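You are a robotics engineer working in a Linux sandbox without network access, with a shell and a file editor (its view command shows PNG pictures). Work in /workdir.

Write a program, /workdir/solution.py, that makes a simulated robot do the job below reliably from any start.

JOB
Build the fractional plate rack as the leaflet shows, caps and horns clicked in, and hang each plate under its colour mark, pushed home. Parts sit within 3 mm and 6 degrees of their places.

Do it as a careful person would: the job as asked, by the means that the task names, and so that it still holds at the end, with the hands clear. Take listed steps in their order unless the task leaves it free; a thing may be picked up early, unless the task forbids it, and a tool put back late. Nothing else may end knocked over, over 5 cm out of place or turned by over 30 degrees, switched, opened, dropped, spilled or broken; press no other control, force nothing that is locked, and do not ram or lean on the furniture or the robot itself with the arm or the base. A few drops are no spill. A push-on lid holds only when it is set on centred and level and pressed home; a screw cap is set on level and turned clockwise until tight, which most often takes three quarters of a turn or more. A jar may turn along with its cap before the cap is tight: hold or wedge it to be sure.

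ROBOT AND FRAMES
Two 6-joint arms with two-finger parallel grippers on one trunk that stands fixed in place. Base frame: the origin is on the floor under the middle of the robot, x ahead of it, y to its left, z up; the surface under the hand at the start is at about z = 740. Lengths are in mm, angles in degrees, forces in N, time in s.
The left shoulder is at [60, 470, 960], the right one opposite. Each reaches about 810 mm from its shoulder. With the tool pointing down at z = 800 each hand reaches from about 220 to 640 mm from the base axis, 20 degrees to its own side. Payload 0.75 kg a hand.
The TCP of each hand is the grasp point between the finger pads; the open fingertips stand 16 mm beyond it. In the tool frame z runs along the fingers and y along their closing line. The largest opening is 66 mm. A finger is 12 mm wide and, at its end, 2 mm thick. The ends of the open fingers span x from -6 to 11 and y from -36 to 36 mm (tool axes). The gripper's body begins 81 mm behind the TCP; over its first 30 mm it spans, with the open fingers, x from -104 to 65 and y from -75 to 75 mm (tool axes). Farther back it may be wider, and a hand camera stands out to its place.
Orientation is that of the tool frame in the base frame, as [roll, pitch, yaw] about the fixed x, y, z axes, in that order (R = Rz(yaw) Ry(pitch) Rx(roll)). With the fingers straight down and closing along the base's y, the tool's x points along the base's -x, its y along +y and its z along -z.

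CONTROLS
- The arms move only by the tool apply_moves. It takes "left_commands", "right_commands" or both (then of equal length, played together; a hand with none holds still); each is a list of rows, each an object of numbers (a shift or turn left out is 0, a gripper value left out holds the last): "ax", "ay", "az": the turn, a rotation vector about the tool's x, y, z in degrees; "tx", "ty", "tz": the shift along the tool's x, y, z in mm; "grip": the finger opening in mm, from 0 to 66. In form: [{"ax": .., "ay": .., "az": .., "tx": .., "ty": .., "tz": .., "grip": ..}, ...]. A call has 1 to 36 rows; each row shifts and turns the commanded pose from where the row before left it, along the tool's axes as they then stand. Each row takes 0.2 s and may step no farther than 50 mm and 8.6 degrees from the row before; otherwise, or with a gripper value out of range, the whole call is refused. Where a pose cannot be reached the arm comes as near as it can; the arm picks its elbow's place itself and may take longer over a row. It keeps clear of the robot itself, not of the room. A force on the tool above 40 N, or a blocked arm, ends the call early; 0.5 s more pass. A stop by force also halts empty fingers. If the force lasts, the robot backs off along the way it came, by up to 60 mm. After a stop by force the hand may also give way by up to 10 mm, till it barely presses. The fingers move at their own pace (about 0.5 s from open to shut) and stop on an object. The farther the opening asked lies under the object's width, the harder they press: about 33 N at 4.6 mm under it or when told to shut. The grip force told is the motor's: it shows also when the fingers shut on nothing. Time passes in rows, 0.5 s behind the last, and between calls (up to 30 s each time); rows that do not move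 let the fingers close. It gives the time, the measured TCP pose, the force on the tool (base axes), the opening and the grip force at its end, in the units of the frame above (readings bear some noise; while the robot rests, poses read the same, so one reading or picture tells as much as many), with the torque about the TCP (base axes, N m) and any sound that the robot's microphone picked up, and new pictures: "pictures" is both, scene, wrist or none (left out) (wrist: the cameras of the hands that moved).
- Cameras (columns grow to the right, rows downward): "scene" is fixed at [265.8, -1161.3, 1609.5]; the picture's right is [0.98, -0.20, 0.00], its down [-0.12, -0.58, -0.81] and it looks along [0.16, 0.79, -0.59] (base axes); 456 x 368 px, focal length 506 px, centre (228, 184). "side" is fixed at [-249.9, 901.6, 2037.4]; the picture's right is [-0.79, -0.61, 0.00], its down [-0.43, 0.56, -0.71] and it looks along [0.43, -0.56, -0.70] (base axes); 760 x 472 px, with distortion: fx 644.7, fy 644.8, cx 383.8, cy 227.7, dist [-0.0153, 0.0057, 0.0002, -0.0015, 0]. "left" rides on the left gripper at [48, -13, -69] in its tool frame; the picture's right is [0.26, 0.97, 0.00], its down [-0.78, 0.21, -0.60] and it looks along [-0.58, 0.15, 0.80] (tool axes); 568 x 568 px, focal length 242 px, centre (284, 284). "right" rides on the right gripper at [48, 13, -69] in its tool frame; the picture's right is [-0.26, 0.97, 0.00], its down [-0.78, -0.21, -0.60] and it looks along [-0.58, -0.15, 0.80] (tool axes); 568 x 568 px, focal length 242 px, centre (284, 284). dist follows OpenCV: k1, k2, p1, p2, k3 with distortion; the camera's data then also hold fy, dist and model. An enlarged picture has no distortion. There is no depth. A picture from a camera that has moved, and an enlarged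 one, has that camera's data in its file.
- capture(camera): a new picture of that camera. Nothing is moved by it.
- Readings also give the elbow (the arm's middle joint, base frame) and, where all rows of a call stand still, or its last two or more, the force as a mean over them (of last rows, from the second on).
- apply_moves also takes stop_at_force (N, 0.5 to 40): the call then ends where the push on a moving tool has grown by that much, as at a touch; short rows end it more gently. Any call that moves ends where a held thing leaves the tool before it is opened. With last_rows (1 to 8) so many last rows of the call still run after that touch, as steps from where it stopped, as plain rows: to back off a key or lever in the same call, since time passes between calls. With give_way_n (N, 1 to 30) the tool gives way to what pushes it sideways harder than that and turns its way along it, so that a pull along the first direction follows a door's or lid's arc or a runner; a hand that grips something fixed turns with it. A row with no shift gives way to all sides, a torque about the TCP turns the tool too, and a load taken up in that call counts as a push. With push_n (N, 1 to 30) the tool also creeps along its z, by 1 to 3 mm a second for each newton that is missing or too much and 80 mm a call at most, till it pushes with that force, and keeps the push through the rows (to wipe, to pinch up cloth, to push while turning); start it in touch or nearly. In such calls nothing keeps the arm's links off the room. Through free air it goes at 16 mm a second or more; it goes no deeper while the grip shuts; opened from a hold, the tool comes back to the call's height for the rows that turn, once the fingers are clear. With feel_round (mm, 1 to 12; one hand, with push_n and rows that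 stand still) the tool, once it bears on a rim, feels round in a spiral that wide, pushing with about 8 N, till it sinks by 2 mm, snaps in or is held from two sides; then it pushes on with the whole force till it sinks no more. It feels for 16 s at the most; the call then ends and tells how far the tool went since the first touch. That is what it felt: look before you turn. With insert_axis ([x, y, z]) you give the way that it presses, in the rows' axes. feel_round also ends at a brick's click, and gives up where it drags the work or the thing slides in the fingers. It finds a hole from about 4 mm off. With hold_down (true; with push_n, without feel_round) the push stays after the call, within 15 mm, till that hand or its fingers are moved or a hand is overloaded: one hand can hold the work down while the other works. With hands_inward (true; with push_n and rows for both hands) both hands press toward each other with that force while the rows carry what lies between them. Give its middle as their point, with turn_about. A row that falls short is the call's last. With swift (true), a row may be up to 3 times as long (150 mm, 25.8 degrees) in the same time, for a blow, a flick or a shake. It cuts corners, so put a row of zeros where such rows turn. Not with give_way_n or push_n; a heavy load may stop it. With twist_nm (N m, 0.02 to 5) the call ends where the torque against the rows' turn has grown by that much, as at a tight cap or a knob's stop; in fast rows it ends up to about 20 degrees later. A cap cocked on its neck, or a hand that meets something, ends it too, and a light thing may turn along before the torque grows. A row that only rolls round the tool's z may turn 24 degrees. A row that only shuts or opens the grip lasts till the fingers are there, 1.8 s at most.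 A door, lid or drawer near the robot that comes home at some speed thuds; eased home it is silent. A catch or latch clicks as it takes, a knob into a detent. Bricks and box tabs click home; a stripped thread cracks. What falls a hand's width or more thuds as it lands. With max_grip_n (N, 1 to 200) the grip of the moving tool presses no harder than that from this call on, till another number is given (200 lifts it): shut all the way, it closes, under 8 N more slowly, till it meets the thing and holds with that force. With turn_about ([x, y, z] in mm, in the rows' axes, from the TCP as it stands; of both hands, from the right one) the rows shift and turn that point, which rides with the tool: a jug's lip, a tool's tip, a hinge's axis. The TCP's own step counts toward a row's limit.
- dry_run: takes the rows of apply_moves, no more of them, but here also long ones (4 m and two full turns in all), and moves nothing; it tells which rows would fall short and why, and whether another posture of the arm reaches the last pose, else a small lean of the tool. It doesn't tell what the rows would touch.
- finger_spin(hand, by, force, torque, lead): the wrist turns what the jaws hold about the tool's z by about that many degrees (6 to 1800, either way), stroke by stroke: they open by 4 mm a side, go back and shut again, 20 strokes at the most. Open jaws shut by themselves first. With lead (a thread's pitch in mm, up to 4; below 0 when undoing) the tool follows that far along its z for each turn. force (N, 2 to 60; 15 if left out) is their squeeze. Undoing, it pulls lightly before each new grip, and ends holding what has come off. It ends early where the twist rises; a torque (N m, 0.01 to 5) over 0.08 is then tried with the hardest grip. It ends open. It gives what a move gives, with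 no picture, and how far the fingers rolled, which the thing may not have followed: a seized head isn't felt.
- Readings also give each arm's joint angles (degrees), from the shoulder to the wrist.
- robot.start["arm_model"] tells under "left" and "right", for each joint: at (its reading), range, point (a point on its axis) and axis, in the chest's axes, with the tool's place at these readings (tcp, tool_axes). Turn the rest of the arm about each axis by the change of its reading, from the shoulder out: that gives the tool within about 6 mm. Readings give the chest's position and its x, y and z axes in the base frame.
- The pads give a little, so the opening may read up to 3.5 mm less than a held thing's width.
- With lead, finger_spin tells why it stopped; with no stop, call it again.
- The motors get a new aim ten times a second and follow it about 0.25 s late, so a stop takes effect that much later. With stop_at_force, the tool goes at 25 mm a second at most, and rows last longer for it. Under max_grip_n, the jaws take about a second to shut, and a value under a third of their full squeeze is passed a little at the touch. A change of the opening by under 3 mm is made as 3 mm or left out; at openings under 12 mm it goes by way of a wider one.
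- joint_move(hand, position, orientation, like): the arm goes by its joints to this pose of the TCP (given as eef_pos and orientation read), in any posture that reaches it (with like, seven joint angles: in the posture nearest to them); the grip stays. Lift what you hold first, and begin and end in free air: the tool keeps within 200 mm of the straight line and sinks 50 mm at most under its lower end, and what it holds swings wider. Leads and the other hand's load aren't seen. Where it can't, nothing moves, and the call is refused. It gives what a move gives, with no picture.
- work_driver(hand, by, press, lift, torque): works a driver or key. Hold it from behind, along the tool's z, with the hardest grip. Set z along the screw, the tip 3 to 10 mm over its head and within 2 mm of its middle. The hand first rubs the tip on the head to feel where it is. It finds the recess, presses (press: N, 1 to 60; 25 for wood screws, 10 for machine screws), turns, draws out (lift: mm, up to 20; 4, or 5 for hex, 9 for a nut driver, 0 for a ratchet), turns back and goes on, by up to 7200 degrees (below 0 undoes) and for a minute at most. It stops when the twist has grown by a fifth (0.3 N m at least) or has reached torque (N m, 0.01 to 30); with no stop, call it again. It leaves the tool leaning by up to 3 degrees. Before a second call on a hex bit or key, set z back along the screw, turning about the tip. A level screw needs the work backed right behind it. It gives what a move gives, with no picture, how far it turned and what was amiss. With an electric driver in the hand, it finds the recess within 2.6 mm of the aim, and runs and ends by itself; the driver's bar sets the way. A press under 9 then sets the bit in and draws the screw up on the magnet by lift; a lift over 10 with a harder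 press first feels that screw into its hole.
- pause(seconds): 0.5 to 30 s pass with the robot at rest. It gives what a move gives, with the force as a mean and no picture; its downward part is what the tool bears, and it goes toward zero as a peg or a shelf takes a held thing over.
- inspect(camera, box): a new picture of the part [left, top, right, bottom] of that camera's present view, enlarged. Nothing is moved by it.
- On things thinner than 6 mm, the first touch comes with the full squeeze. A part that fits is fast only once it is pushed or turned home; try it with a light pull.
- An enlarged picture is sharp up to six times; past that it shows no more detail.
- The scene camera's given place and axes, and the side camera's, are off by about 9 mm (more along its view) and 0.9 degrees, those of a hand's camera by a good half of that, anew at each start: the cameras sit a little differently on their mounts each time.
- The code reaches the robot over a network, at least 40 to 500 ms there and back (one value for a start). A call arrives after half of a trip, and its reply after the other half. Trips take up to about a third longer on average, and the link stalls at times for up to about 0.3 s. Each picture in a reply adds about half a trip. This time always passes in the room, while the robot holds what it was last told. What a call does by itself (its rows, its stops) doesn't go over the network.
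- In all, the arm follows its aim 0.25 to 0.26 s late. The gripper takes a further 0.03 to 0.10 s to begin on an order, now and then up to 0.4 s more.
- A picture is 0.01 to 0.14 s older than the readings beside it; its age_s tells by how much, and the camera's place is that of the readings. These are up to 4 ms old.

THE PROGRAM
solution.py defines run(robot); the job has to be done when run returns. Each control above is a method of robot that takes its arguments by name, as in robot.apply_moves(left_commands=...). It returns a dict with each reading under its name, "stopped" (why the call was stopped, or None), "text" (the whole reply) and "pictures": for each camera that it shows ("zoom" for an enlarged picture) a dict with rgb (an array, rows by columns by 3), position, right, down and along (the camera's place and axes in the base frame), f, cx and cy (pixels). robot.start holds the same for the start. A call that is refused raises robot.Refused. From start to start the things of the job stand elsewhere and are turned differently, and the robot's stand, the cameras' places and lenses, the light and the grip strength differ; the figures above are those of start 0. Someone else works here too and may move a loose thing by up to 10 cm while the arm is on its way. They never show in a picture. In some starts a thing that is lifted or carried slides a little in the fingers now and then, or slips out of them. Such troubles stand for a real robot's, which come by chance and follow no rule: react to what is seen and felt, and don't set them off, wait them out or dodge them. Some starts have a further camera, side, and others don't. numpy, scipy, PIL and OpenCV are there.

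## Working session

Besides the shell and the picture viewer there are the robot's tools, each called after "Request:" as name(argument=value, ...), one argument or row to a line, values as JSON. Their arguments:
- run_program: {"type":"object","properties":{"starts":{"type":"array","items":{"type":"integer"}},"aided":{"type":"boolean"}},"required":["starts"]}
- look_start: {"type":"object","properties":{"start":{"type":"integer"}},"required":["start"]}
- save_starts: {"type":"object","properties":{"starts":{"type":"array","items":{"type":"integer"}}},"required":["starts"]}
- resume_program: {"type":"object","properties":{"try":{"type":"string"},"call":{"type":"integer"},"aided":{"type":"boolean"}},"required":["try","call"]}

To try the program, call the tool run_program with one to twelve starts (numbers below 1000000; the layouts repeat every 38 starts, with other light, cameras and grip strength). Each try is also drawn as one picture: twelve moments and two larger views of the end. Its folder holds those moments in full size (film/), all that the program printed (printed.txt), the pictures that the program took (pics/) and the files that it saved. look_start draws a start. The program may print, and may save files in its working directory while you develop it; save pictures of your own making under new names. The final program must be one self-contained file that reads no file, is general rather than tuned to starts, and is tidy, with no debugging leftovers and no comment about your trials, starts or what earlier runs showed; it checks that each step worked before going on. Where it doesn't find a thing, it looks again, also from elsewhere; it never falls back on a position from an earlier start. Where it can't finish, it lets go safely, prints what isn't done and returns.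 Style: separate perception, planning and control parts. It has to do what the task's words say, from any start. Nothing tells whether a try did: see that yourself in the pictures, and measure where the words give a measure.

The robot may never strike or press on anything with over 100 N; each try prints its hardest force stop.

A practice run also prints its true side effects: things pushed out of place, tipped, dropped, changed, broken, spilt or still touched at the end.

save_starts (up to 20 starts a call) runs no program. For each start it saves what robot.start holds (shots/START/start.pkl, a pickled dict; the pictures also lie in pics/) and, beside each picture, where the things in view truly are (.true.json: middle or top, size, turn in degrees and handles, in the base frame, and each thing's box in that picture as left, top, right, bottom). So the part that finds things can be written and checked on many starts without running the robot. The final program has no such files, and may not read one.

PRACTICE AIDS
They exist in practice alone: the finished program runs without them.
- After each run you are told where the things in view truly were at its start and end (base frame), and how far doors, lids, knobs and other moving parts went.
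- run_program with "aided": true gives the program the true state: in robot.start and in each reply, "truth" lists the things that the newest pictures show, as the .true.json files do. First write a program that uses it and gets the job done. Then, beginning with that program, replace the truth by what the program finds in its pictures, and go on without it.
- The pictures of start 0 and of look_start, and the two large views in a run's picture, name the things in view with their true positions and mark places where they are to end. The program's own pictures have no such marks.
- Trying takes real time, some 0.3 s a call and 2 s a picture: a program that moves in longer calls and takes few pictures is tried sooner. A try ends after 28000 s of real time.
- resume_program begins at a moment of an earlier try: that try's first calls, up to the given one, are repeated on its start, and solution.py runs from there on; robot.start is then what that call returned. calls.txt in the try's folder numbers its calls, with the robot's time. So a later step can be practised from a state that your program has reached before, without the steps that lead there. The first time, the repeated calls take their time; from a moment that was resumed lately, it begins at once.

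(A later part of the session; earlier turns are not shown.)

Request:
run_program(
  starts=[248,249,250,251,252,253,254,255,256,257],
)

```text
start 248: the program ran to its end; ended at 1469 s after 725 calls; force stops 0; side effects: none; picture: runs/046_start248/film.png
truly, at the start (base frame, mm): plywood back panel middle [595.0, -70.0, 796.0], turned -90.0 degrees; rubber bumper middle [415.0, -462.0, 779.0], turned -90.0 degrees; orange eighth-kilo plate middle [415.0, 193.0, 788.0], turned -90.0 degrees; orange eighth-kilo plate middle [487.0, 193.0, 788.0], turned -90.0 degrees; orange eighth-kilo plate middle [451.0, 313.0, 788.0], turned -90.0 degrees; orange eighth-kilo plate middle [523.0, 313.0, 788.0], turned -90.0 degrees; rubber bumper middle [451.0, -462.0, 779.0], turned -90.0 degrees; teal quarter-kilo plate middle [451.0, 192.0, 792.0], turned -90.0 degrees; teal quarter-kilo plate middle [559.0, 192.0, 792.0], turned -90.0 degrees; teal quarter-kilo plate middle [415.0, 312.0, 792.0], turned -90.0 degrees; teal quarter-kilo plate middle [559.0, 312.0, 792.0], turned -90.0 degrees; rubber bumper middle [487.0, -462.0, 779.0], turned -90.0 degrees; white half-kilo plate middle [523.0, 192.0, 796.0], turned -90.0 degrees; white half-kilo plate middle [487.0, 312.0, 796.0], turned -90.0 degrees; channel cap middle [525.0, -596.0, 747.0], turned -107.0 degrees; channel cap middle [335.0, 2.0, 747.0], turned -151.0 degrees
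truly, at the end (base frame, mm): plywood back panel middle [490.0, -70.0, 802.0], turned -90.0 degrees; rubber bumper middle [480.0, 42.0, 807.0], turned 91.0 degrees; orange eighth-kilo plate middle [474.0, 42.0, 806.0], turned -90.0 degrees; orange eighth-kilo plate middle [470.0, 42.0, 806.0], turned -90.0 degrees; orange eighth-kilo plate middle [466.0, 42.0, 806.0], turned -90.0 degrees; orange eighth-kilo plate middle [462.0, 42.0, 806.0], turned -90.0 degrees; rubber bumper middle [480.0, -70.0, 807.0], turned 91.0 degrees; teal quarter-kilo plate middle [473.0, -70.0, 806.0], turned -90.0 degrees; teal quarter-kilo plate middle [455.0, -70.0, 806.0], turned -90.0 degrees; teal quarter-kilo plate middle [467.0, -70.0, 806.0], turned -90.0 degrees; teal quarter-kilo plate middle [461.0, -70.0, 806.0], turned -90.0 degrees; rubber bumper middle [480.0, -182.0, 807.0], turned 88.0 degrees; white half-kilo plate middle [461.0, -182.0, 806.0], turned 92.0 degrees; white half-kilo plate middle [471.0, -182.0, 806.0], turned 62.0 degrees; channel cap middle [490.0, -237.0, 850.0], turned 90.0 degrees; channel cap middle [490.0, 97.0, 850.0], turned -90.0 degrees
the bumper under the white mark: the bumper has slipped from the fingers
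The rack is built and every plate hangs in its place.

start 249: the program ran to its end; ended at 1207 s after 650 calls; force stops 0; side effects: none; picture: runs/046_start249/film.png
truly, at the start (base frame, mm): plywood back panel middle [595.0, -20.0, 796.0], turned -90.0 degrees; rubber bumper middle [415.0, -412.0, 779.0], turned -90.0 degrees; orange eighth-kilo plate middle [415.0, 243.0, 788.0], turned -90.0 degrees; orange eighth-kilo plate middle [487.0, 243.0, 788.0], turned -90.0 degrees; orange eighth-kilo plate middle [451.0, 363.0, 788.0], turned -90.0 degrees; orange eighth-kilo plate middle [523.0, 363.0, 788.0], turned -90.0 degrees; rubber bumper middle [451.0, -412.0, 779.0], turned -90.0 degrees; teal quarter-kilo plate middle [451.0, 242.0, 792.0], turned -90.0 degrees; teal quarter-kilo plate middle [559.0, 242.0, 792.0], turned -90.0 degrees; teal quarter-kilo plate middle [415.0, 362.0, 792.0], turned -90.0 degrees; teal quarter-kilo plate middle [559.0, 362.0, 792.0], turned -90.0 degrees; rubber bumper middle [487.0, -412.0, 779.0], turned -90.0 degrees; white half-kilo plate middle [523.0, 242.0, 796.0], turned -90.0 degrees; white half-kilo plate middle [487.0, 362.0, 796.0], turned -90.0 degrees; channel cap middle [215.0, -203.0, 747.0], turned 158.0 degrees; channel cap middle [282.0, -213.0, 747.0], turned 94.0 degrees
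truly, at the end (base frame, mm): plywood back panel middle [490.0, -19.0, 802.0], turned -90.0 degrees; rubber bumper middle [480.0, 93.0, 807.0], turned -89.0 degrees; orange eighth-kilo plate middle [474.0, 93.0, 806.0], turned -90.0 degrees; orange eighth-kilo plate middle [470.0, 93.0, 806.0], turned -90.0 degrees; orange eighth-kilo plate middle [466.0, 93.0, 806.0], turned -90.0 degrees; orange eighth-kilo plate middle [462.0, 93.0, 806.0], turned -90.0 degrees; rubber bumper middle [480.0, -19.0, 807.0], turned -90.0 degrees; teal quarter-kilo plate middle [473.0, -19.0, 806.0], turned -90.0 degrees; teal quarter-kilo plate middle [467.0, -19.0, 806.0], turned -90.0 degrees; teal quarter-kilo plate middle [461.0, -20.0, 806.0], turned -91.0 degrees; teal quarter-kilo plate middle [455.0, -19.0, 806.0], turned -90.0 degrees; rubber bumper middle [480.0, -131.0, 807.0], turned -90.0 degrees; white half-kilo plate middle [471.0, -131.0, 806.0], turned -90.0 degrees; white half-kilo plate middle [461.0, -131.0, 806.0], turned -91.0 degrees; channel cap middle [490.0, -187.0, 850.0], turned 90.0 degrees; channel cap middle [490.0, 147.0, 850.0], turned 90.0 degrees
The rack is built and every plate hangs in its place.

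start 250: the program ran to its end; ended at 1914 s after 1082 calls; force stops 0; side effects: none; picture: runs/046_start250/film.png
truly, at the start (base frame, mm): plywood back panel middle [595.0, -20.0, 796.0], turned -90.0 degrees; rubber bumper middle [415.0, -412.0, 779.0], turned -90.0 degrees; orange eighth-kilo plate middle [415.0, 243.0, 788.0], turned -90.0 degrees; orange eighth-kilo plate middle [487.0, 243.0, 788.0], turned -90.0 degrees; orange eighth-kilo plate middle [451.0, 363.0, 788.0], turned -90.0 degrees; orange eighth-kilo plate middle [523.0, 363.0, 788.0], turned -90.0 degrees; rubber bumper middle [451.0, -412.0, 779.0], turned -90.0 degrees; teal quarter-kilo plate middle [451.0, 242.0, 792.0], turned -90.0 degrees; teal quarter-kilo plate middle [559.0, 242.0, 792.0], turned -90.0 degrees; teal quarter-kilo plate middle [415.0, 362.0, 792.0], turned -90.0 degrees; teal quarter-kilo plate middle [559.0, 362.0, 792.0], turned -90.0 degrees; rubber bumper middle [487.0, -411.0, 779.0], turned -90.0 degrees; white half-kilo plate middle [523.0, 242.0, 796.0], turned -90.0 degrees; white half-kilo plate middle [487.0, 362.0, 796.0], turned -90.0 degrees; channel cap middle [337.0, 3.0, 747.0], turned 16.0 degrees; channel cap middle [567.0, -545.0, 747.0], turned -80.0 degrees
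truly, at the end (base frame, mm): 
the panel: the panel has slid in the fingers
orange plate 1: the orange has slipped from the fingers
teal plate 1: the teal is not to be seen in its place
teal plate 1: the teal is no longer where it was
the left cap: the cap is not in its seat
orange plate 4: the orange is not to be seen in its place
orange plate 4: the orange is no longer where it was
orange plate 4: the orange is not to be seen in its place
orange plate 4: the orange is not to be seen in its place
The rack is built and every plate hangs in its place.

start 251: the program ran to its end; ended at 1349 s after 817 calls; force stops 1, the hardest at 210 N; side effects: none; picture: runs/046_start251/film.png
truly, at the start (base frame, mm): plywood back panel middle [595.0, -70.0, 796.0], turned -90.0 degrees; rubber bumper middle [415.0, -462.0, 779.0], turned -90.0 degrees; orange eighth-kilo plate middle [415.0, 193.0, 788.0], turned -90.0 degrees; orange eighth-kilo plate middle [487.0, 193.0, 788.0], turned -90.0 degrees; orange eighth-kilo plate middle [451.0, 313.0, 788.0], turned -90.0 degrees; orange eighth-kilo plate middle [523.0, 313.0, 788.0], turned -90.0 degrees; rubber bumper middle [451.0, -462.0, 779.0], turned -90.0 degrees; teal quarter-kilo plate middle [451.0, 192.0, 792.0], turned -90.0 degrees; teal quarter-kilo plate middle [559.0, 192.0, 792.0], turned -90.0 degrees; teal quarter-kilo plate middle [415.0, 312.0, 792.0], turned -90.0 degrees; teal quarter-kilo plate middle [559.0, 312.0, 792.0], turned -90.0 degrees; rubber bumper middle [487.0, -462.0, 779.0], turned -90.0 degrees; white half-kilo plate middle [523.0, 192.0, 796.0], turned -90.0 degrees; white half-kilo plate middle [487.0, 312.0, 796.0], turned -90.0 degrees; channel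 cap middle [660.0, -113.0, 747.0], turned -152.0 degrees; channel cap middle [354.0, -119.0, 747.0], turned 29.0 degrees
truly, at the end (base frame, mm): plywood back panel middle [489.0, -69.0, 802.0], turned -90.0 degrees; rubber bumper middle [479.0, 43.0, 807.0], turned 91.0 degrees; orange eighth-kilo plate middle [462.0, 43.0, 806.0], turned -89.0 degrees; orange eighth-kilo plate middle [473.0, 43.0, 806.0], turned -90.0 degrees; orange eighth-kilo plate middle [470.0, 43.0, 806.0], turned -90.0 degrees; orange eighth-kilo plate middle [466.0, 43.0, 806.0], turned -90.0 degrees; rubber bumper middle [479.0, -69.0, 807.0], turned 90.0 degrees; teal quarter-kilo plate middle [472.0, -69.0, 806.0], turned -90.0 degrees; teal quarter-kilo plate middle [460.0, -69.0, 806.0], turned -90.0 degrees; teal quarter-kilo plate middle [466.0, -69.0, 806.0], turned -91.0 degrees; teal quarter-kilo plate middle [454.0, -69.0, 806.0], turned -91.0 degrees; rubber bumper middle [479.0, -181.0, 807.0], turned 90.0 degrees; white half-kilo plate middle [461.0, -181.0, 806.0], turned 92.0 degrees; white half-kilo plate middle [470.0, -181.0, 806.0], turned 70.0 degrees; channel cap middle [489.0, 97.0, 850.0], turned 90.0 degrees; channel cap middle [489.0, -237.0, 850.0], turned 90.0 degrees
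the left cap: the cap has caught on the post
the horn under the orange mark: the horn has slipped from the fingers
orange plate 1: the orange is not to be seen in its place
The rack is built and every plate hangs in its place.

start 252: the program ran to its end; ended at 1131 s after 708 calls; force stops 0; side effects: none; picture: runs/046_start252/film.png
truly, at the start (base frame, mm): plywood back panel middle [595.0, -20.0, 796.0], turned -90.0 degrees; rubber bumper middle [415.0, -412.0, 779.0], turned -90.0 degrees; orange eighth-kilo plate middle [415.0, 243.0, 788.0], turned -90.0 degrees; orange eighth-kilo plate middle [487.0, 243.0, 788.0], turned -90.0 degrees; orange eighth-kilo plate middle [451.0, 363.0, 788.0], turned -90.0 degrees; orange eighth-kilo plate middle [523.0, 363.0, 788.0], turned -90.0 degrees; rubber bumper middle [451.0, -412.0, 779.0], turned -90.0 degrees; teal quarter-kilo plate middle [451.0, 242.0, 792.0], turned -90.0 degrees; teal quarter-kilo plate middle [559.0, 242.0, 792.0], turned -90.0 degrees; teal quarter-kilo plate middle [415.0, 362.0, 792.0], turned -90.0 degrees; teal quarter-kilo plate middle [559.0, 362.0, 792.0], turned -90.0 degrees; rubber bumper middle [487.0, -412.0, 779.0], turned -90.0 degrees; white half-kilo plate middle [523.0, 242.0, 796.0], turned -90.0 degrees; white half-kilo plate middle [487.0, 362.0, 796.0], turned -90.0 degrees; channel cap middle [384.0, -332.0, 747.0], turned 70.0 degrees; channel cap middle [673.0, -387.0, 747.0], turned -155.0 degrees
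truly, at the end (base frame, mm): plywood back panel middle [490.0, -20.0, 802.0], turned -90.0 degrees; rubber bumper middle [480.0, 92.0, 807.0], turned -89.0 degrees; orange eighth-kilo plate middle [474.0, 93.0, 806.0], turned -90.0 degrees; orange eighth-kilo plate middle [470.0, 93.0, 806.0], turned -90.0 degrees; orange eighth-kilo plate middle [466.0, 93.0, 806.0], turned -90.0 degrees; orange eighth-kilo plate middle [462.0, 93.0, 806.0], turned -90.0 degrees; rubber bumper middle [480.0, -20.0, 807.0], turned -90.0 degrees; teal quarter-kilo plate middle [473.0, -19.0, 806.0], turned -90.0 degrees; teal quarter-kilo plate middle [461.0, -20.0, 806.0], turned -90.0 degrees; teal quarter-kilo plate middle [467.0, -19.0, 806.0], turned -90.0 degrees; teal quarter-kilo plate middle [455.0, -20.0, 806.0], turned -90.0 degrees; rubber bumper middle [480.0, -131.0, 807.0], turned -90.0 degrees; white half-kilo plate middle [471.0, -131.0, 806.0], turned -90.0 degrees; white half-kilo plate middle [461.0, -132.0, 806.0], turned 90.0 degrees; channel cap middle [490.0, 147.0, 850.0], turned 90.0 degrees; channel cap middle [490.0, -187.0, 850.0], turned -90.0 degrees
the bumper under the teal mark: the bumper has caught on the horn
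The rack is built and every plate hangs in its place.

start 253: the program ran to its end; ended at 1369 s after 670 calls; force stops 0; side effects: none; picture: runs/046_start253/film.png
truly, at the start (base frame, mm): plywood back panel middle [595.0, -120.0, 796.0], turned -90.0 degrees; rubber bumper middle [415.0, -512.0, 779.0], turned -90.0 degrees; orange eighth-kilo plate middle [415.0, 143.0, 788.0], turned -90.0 degrees; orange eighth-kilo plate middle [487.0, 143.0, 788.0], turned -90.0 degrees; orange eighth-kilo plate middle [451.0, 263.0, 788.0], turned -90.0 degrees; orange eighth-kilo plate middle [523.0, 263.0, 788.0], turned -90.0 degrees; rubber bumper middle [451.0, -512.0, 779.0], turned -90.0 degrees; teal quarter-kilo plate middle [451.0, 142.0, 792.0], turned -90.0 degrees; teal quarter-kilo plate middle [559.0, 142.0, 792.0], turned -90.0 degrees; teal quarter-kilo plate middle [415.0, 262.0, 792.0], turned -90.0 degrees; teal quarter-kilo plate middle [559.0, 262.0, 792.0], turned -90.0 degrees; rubber bumper middle [487.0, -512.0, 779.0], turned -90.0 degrees; white half-kilo plate middle [523.0, 142.0, 796.0], turned -90.0 degrees; white half-kilo plate middle [487.0, 262.0, 796.0], turned -90.0 degrees; channel cap middle [357.0, -139.0, 747.0], turned 72.0 degrees; channel cap middle [603.0, -607.0, 747.0], turned -62.0 degrees
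truly, at the end (base frame, mm): plywood back panel middle [490.0, -119.0, 802.0], turned -90.0 degrees; rubber bumper middle [480.0, -7.0, 807.0], turned 91.0 degrees; orange eighth-kilo plate middle [474.0, -7.0, 806.0], turned -90.0 degrees; orange eighth-kilo plate middle [470.0, -7.0, 806.0], turned -90.0 degrees; orange eighth-kilo plate middle [466.0, -8.0, 806.0], turned -90.0 degrees; orange eighth-kilo plate middle [462.0, -8.0, 806.0], turned -90.0 degrees; rubber bumper middle [480.0, -120.0, 807.0], turned 90.0 degrees; teal quarter-kilo plate middle [473.0, -120.0, 806.0], turned -90.0 degrees; teal quarter-kilo plate middle [461.0, -120.0, 806.0], turned -90.0 degrees; teal quarter-kilo plate middle [467.0, -120.0, 806.0], turned -91.0 degrees; teal quarter-kilo plate middle [455.0, -120.0, 806.0], turned -90.0 degrees; rubber bumper middle [480.0, -231.0, 807.0], turned 90.0 degrees; white half-kilo plate middle [461.0, -231.0, 806.0], turned 92.0 degrees; white half-kilo plate middle [471.0, -231.0, 806.0], turned -44.0 degrees; channel cap middle [490.0, 47.0, 850.0], turned 89.0 degrees; channel cap middle [490.0, -287.0, 850.0], turned 89.0 degrees
The rack is built and every plate hangs in its place.

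start 254: the program ran to its end; ended at 1208 s after 700 calls; force stops 0; side effects: none; picture: runs/046_start254/film.png
truly, at the start (base frame, mm): plywood back panel middle [595.0, -20.0, 796.0], turned -90.0 degrees; rubber bumper middle [415.0, -412.0, 779.0], turned -90.0 degrees; orange eighth-kilo plate middle [415.0, 243.0, 788.0], turned -90.0 degrees; orange eighth-kilo plate middle [487.0, 243.0, 788.0], turned -90.0 degrees; orange eighth-kilo plate middle [451.0, 363.0, 788.0], turned -90.0 degrees; orange eighth-kilo plate middle [523.0, 363.0, 788.0], turned -90.0 degrees; rubber bumper middle [451.0, -412.0, 779.0], turned -90.0 degrees; teal quarter-kilo plate middle [451.0, 242.0, 792.0], turned -90.0 degrees; teal quarter-kilo plate middle [559.0, 242.0, 792.0], turned -90.0 degrees; teal quarter-kilo plate middle [415.0, 362.0, 792.0], turned -90.0 degrees; teal quarter-kilo plate middle [559.0, 362.0, 792.0], turned -90.0 degrees; rubber bumper middle [487.0, -412.0, 779.0], turned -90.0 degrees; white half-kilo plate middle [523.0, 242.0, 796.0], turned -90.0 degrees; white half-kilo plate middle [487.0, 362.0, 796.0], turned -90.0 degrees; channel cap middle [485.0, -299.0, 747.0], turned -87.0 degrees; channel cap middle [705.0, -382.0, 747.0], turned 79.0 degrees
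truly, at the end (base frame, mm): plywood back panel middle [490.0, -19.0, 802.0], turned -90.0 degrees; rubber bumper middle [480.0, 93.0, 807.0], turned 91.0 degrees; orange eighth-kilo plate middle [474.0, 93.0, 806.0], turned -90.0 degrees; orange eighth-kilo plate middle [470.0, 93.0, 806.0], turned -90.0 degrees; orange eighth-kilo plate middle [466.0, 93.0, 806.0], turned -90.0 degrees; orange eighth-kilo plate middle [462.0, 93.0, 806.0], turned -90.0 degrees; rubber bumper middle [480.0, -19.0, 807.0], turned 91.0 degrees; teal quarter-kilo plate middle [473.0, -19.0, 806.0], turned -90.0 degrees; teal quarter-kilo plate middle [461.0, -19.0, 806.0], turned -90.0 degrees; teal quarter-kilo plate middle [467.0, -19.0, 806.0], turned -90.0 degrees; teal quarter-kilo plate middle [455.0, -19.0, 806.0], turned -90.0 degrees; rubber bumper middle [480.0, -131.0, 807.0], turned 90.0 degrees; white half-kilo plate middle [471.0, -132.0, 806.0], turned -90.0 degrees; white half-kilo plate middle [461.0, -131.0, 806.0], turned -91.0 degrees; channel cap middle [490.0, 147.0, 850.0], turned -90.0 degrees; channel cap middle [490.0, -187.0, 850.0], turned -90.0 degrees
The rack is built and every plate hangs in its place.

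start 255: the program ran to its end; ended at 557 s after 354 calls; force stops 0; side effects: none; picture: runs/046_start255/film.png
truly, at the start (base frame, mm): plywood back panel middle [558.0, -70.0, 790.0], turned -92.0 degrees; rubber bumper middle [415.0, -462.0, 779.0], turned -90.0 degrees; orange eighth-kilo plate middle [415.0, 193.0, 788.0], turned -90.0 degrees; orange eighth-kilo plate middle [487.0, 193.0, 788.0], turned -90.0 degrees; orange eighth-kilo plate middle [451.0, 313.0, 788.0], turned -90.0 degrees; orange eighth-kilo plate middle [523.0, 313.0, 788.0], turned -90.0 degrees; rubber bumper middle [451.0, -462.0, 779.0], turned -90.0 degrees; teal quarter-kilo plate middle [451.0, 192.0, 792.0], turned -90.0 degrees; teal quarter-kilo plate middle [559.0, 192.0, 792.0], turned -90.0 degrees; teal quarter-kilo plate middle [415.0, 312.0, 792.0], turned -90.0 degrees; teal quarter-kilo plate middle [559.0, 312.0, 792.0], turned -90.0 degrees; rubber bumper middle [487.0, -462.0, 779.0], turned -90.0 degrees; white half-kilo plate middle [523.0, 192.0, 796.0], turned -90.0 degrees; white half-kilo plate middle [487.0, 312.0, 796.0], turned -90.0 degrees; channel cap middle [341.0, -28.0, 747.0], turned 128.0 degrees; channel cap middle [670.0, -249.0, 747.0], turned 106.0 degrees
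truly, at the end (base frame, mm): plywood back panel middle [490.0, -69.0, 802.0], turned -90.0 degrees; rubber bumper middle [337.0, -217.0, 744.0], turned 59.0 degrees; orange eighth-kilo plate middle [415.0, 193.0, 788.0], turned -90.0 degrees; orange eighth-kilo plate middle [487.0, 193.0, 788.0], turned -90.0 degrees; orange eighth-kilo plate middle [451.0, 313.0, 788.0], turned -90.0 degrees; orange eighth-kilo plate middle [523.0, 313.0, 788.0], turned -90.0 degrees; rubber bumper middle [480.0, 42.0, 807.0], turned 91.0 degrees; teal quarter-kilo plate middle [451.0, 192.0, 792.0], turned -90.0 degrees; teal quarter-kilo plate middle [559.0, 192.0, 792.0], turned -90.0 degrees; teal quarter-kilo plate middle [415.0, 312.0, 792.0], turned -90.0 degrees; teal quarter-kilo plate middle [559.0, 312.0, 792.0], turned -90.0 degrees; rubber bumper middle [480.0, -70.0, 807.0], turned 90.0 degrees; white half-kilo plate middle [523.0, 192.0, 796.0], turned -90.0 degrees; white half-kilo plate middle [487.0, 312.0, 796.0], turned -90.0 degrees; channel cap middle [490.0, -237.0, 850.0], turned 90.0 degrees; channel cap middle [490.0, 97.0, 850.0], turned 90.0 degrees
the bumper under the orange mark: the bumper has slipped from the fingers
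the bumper under the white mark: the bumper cannot be passed to the other hand
the bumper under the white mark: the bumper cannot be passed to the other hand
the bumper under the white mark: the bumper cannot be passed to the other hand
the bumper under the white mark: the bumper cannot be passed to the other hand
the bumper under the white mark: the bumper cannot be passed to the other hand
the bumper under the white mark: the bumper cannot be passed to the other hand
the bumper under the white mark: the bumper cannot be passed to the other hand
the bumper under the white mark: the bumper cannot be passed to the other hand
Stopped: the bumper under the white mark could not be put in.
Not done: the bumper under the white mark, orange plate 1, orange plate 2, orange plate 3, orange plate 4, teal plate 1, teal plate 2, teal plate 3, teal plate 4, white plate 1, white plate 2.

start 256: the program ran to its end; ended at 1164 s after 734 calls; force stops 0; side effects: none; picture: runs/046_start256/film.png
truly, at the start (base frame, mm): plywood back panel middle [595.0, 30.0, 796.0], turned -90.0 degrees; rubber bumper middle [415.0, -362.0, 779.0], turned -90.0 degrees; orange eighth-kilo plate middle [415.0, 293.0, 788.0], turned -90.0 degrees; orange eighth-kilo plate middle [487.0, 293.0, 788.0], turned -90.0 degrees; orange eighth-kilo plate middle [451.0, 413.0, 788.0], turned -90.0 degrees; orange eighth-kilo plate middle [523.0, 413.0, 788.0], turned -90.0 degrees; rubber bumper middle [451.0, -362.0, 779.0], turned -90.0 degrees; teal quarter-kilo plate middle [451.0, 292.0, 792.0], turned -90.0 degrees; teal quarter-kilo plate middle [559.0, 292.0, 792.0], turned -90.0 degrees; teal quarter-kilo plate middle [415.0, 412.0, 792.0], turned -90.0 degrees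; teal quarter-kilo plate middle [559.0, 412.0, 792.0], turned -90.0 degrees; rubber bumper middle [487.0, -362.0, 779.0], turned -90.0 degrees; white half-kilo plate middle [523.0, 292.0, 796.0], turned -90.0 degrees; white half-kilo plate middle [487.0, 412.0, 796.0], turned -90.0 degrees; channel cap middle [311.0, -191.0, 747.0], turned 40.0 degrees; channel cap middle [496.0, -234.0, 747.0], turned -107.0 degrees
truly, at the end (base frame, mm): plywood back panel middle [490.0, 29.0, 802.0], turned -90.0 degrees; orange eighth-kilo plate middle [474.0, 141.0, 806.0], turned -90.0 degrees; orange eighth-kilo plate middle [470.0, 141.0, 806.0], turned -90.0 degrees; orange eighth-kilo plate middle [466.0, 141.0, 806.0], turned -90.0 degrees; orange eighth-kilo plate middle [462.0, 141.0, 806.0], turned -90.0 degrees; teal quarter-kilo plate middle [473.0, 29.0, 806.0], turned -90.0 degrees; teal quarter-kilo plate middle [455.0, 29.0, 806.0], turned -90.0 degrees; teal quarter-kilo plate middle [467.0, 29.0, 806.0], turned -90.0 degrees; teal quarter-kilo plate middle [461.0, 29.0, 806.0], turned -90.0 degrees; rubber bumper middle [480.0, -83.0, 807.0], turned -90.0 degrees; white half-kilo plate middle [471.0, -83.0, 806.0], turned -90.0 degrees; white half-kilo plate middle [461.0, -83.0, 806.0], turned 90.0 degrees; channel cap middle [490.0, 197.0, 850.0], turned 90.0 degrees; channel cap middle [490.0, -137.0, 850.0], turned -90.0 degrees; rack horn middle [464.0, 29.0, 808.0], turned 90.0 degrees; rack horn middle [464.0, -83.0, 808.0], turned -90.0 degrees
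teal plate 3: the teal has slipped from the fingers
white plate 1: the white has slipped from the fingers
The rack is built and every plate hangs in its place.

start 257: the program ran to its end; ended at 1113 s after 715 calls; force stops 0; side effects: none; picture: runs/046_start257/film.png
truly, at the start (base frame, mm): plywood back panel middle [595.0, -20.0, 796.0], turned -90.0 degrees; rubber bumper middle [415.0, -412.0, 779.0], turned -90.0 degrees; orange eighth-kilo plate middle [415.0, 243.0, 788.0], turned -90.0 degrees; orange eighth-kilo plate middle [487.0, 243.0, 788.0], turned -90.0 degrees; orange eighth-kilo plate middle [451.0, 363.0, 788.0], turned -90.0 degrees; orange eighth-kilo plate middle [523.0, 363.0, 788.0], turned -90.0 degrees; rubber bumper middle [451.0, -412.0, 779.0], turned -90.0 degrees; teal quarter-kilo plate middle [451.0, 242.0, 792.0], turned -90.0 degrees; teal quarter-kilo plate middle [559.0, 242.0, 792.0], turned -90.0 degrees; teal quarter-kilo plate middle [415.0, 362.0, 792.0], turned -90.0 degrees; teal quarter-kilo plate middle [559.0, 362.0, 792.0], turned -90.0 degrees; rubber bumper middle [487.0, -412.0, 779.0], turned -90.0 degrees; white half-kilo plate middle [523.0, 242.0, 796.0], turned -90.0 degrees; white half-kilo plate middle [487.0, 362.0, 796.0], turned -90.0 degrees; channel cap middle [395.0, -284.0, 747.0], turned -71.0 degrees; channel cap middle [330.0, 31.0, 747.0], turned -12.0 degrees
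truly, at the end (base frame, mm): plywood back panel middle [490.0, -20.0, 802.0], turned -90.0 degrees; rubber bumper middle [480.0, 92.0, 807.0], turned -89.0 degrees; orange eighth-kilo plate middle [474.0, 91.0, 806.0], turned -90.0 degrees; orange eighth-kilo plate middle [470.0, 91.0, 806.0], turned -90.0 degrees; orange eighth-kilo plate middle [466.0, 92.0, 806.0], turned -90.0 degrees; orange eighth-kilo plate middle [462.0, 92.0, 806.0], turned -90.0 degrees; rubber bumper middle [480.0, -20.0, 807.0], turned -90.0 degrees; teal quarter-kilo plate middle [473.0, -21.0, 806.0], turned -90.0 degrees; teal quarter-kilo plate middle [467.0, -20.0, 806.0], turned -90.0 degrees; teal quarter-kilo plate middle [461.0, -20.0, 806.0], turned -90.0 degrees; teal quarter-kilo plate middle [455.0, -21.0, 806.0], turned -91.0 degrees; rubber bumper middle [480.0, -133.0, 807.0], turned -90.0 degrees; white half-kilo plate middle [471.0, -133.0, 806.0], turned -90.0 degrees; white half-kilo plate middle [461.0, -132.0, 806.0], turned -91.0 degrees; channel cap middle [490.0, -187.0, 850.0], turned -90.0 degrees; channel cap middle [490.0, 147.0, 850.0], turned -90.0 degrees
The rack is built and every plate hangs in its place.
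```

```bash
cd /workdir; ls runs/046_start251 runs/046_start251/film; grep -v -E "(apply_moves|capture|inspect)$" runs/046_start251/calls.txt | head; cat runs/046_start251/printed.txt; ls runs/046_start251/pics | wc -l
```

```text
runs/046_start251:
calls.txt
film
film.png
pics
printed.txt
solution.py

runs/046_start251/film:
00_0s.png
01_35s.png
02_90s.png
03_142s.png
04_206s.png
05_321s.png
06_454s.png
07_693s.png
08_812s.png
09_950s.png
10_1172s.png
11_1349s.png
the left cap: the cap has caught on the post
the horn under the orange mark: the horn has slipped from the fingers
orange plate 1: the orange is not to be seen in its place
The rack is built and every plate hangs in its place.
494
```

View /workdir/runs/046_start250/film.png

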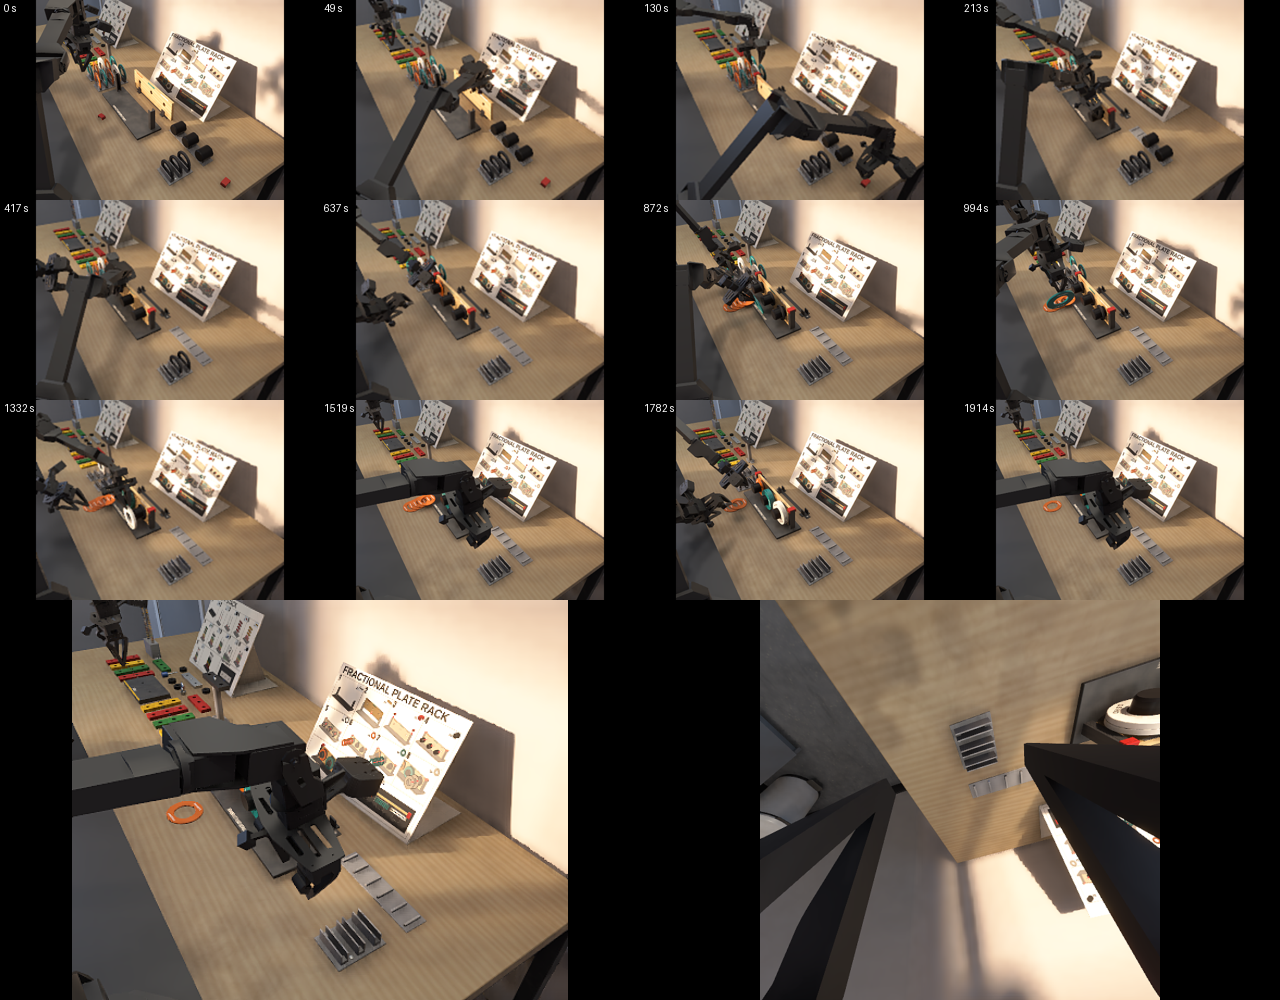

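```bash
cd /workdir; ls; ls runs | tail -15; cat runs/046_start250/printed.txt; cat runs/046_start251/printed.txt; cat runs/046_start255/printed.txt; wc -l parts/*
```

```text
core.py
dev
parts
parts_v1
parts_v2
parts_v3
parts_v4
parts_v5
parts_v6
pics
py
runs
shots
solution.py
start0
tmp
044_start127
044_start133
045_start106
045_start121
045_start125
046_start248
046_start249
046_start250
046_start251
046_start252
046_start253
046_start254
046_start255
046_start256
046_start257
the panel: the panel has slid in the fingers
orange plate 1: the orange has slipped from the fingers
teal plate 1: the teal is not to be seen in its place
teal plate 1: the teal is no longer where it was
the left cap: the cap is not in its seat
orange plate 4: the orange is not to be seen in its place
orange plate 4: the orange is no longer where it was
orange plate 4: the orange is not to be seen in its place
orange plate 4: the orange is not to be seen in its place
The rack is built and every plate hangs in its place.
the left cap: the cap has caught on the post
the horn under the orange mark: the horn has slipped from the fingers
orange plate 1: the orange is not to be seen in its place
The rack is built and every plate hangs in its place.
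the bumper under the orange mark: the bumper has slipped from the fingers
the bumper under the white mark: the bumper cannot be passed to the other hand
the bumper under the white mark: the bumper cannot be passed to the other hand
the bumper under the white mark: the bumper cannot be passed to the other hand
the bumper under the white mark: the bumper cannot be passed to the other hand
the bumper under the white mark: the bumper cannot be passed to the other hand
the bumper under the white mark: the bumper cannot be passed to the other hand
the bumper under the white mark: the bumper cannot be passed to the other hand
the bumper under the white mark: the bumper cannot be passed to the other hand
Stopped: the bumper under the white mark could not be put in.
Not done: the bumper under the white mark, orange plate 1, orange plate 2, orange plate 3, orange plate 4, teal plate 1, teal plate 2, teal plate 3, teal plate 4, white plate 1, white plate 2.
   267 parts/10_geometry.py
   181 parts/20_models.py
   375 parts/30_perception.py
   200 parts/35_sight.py
   188 parts/40_arm.py
   199 parts/50_control.py
   484 parts/60_planning.py
   242 parts/70_handling.py
   478 parts/80_job.py
  2614 total
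```

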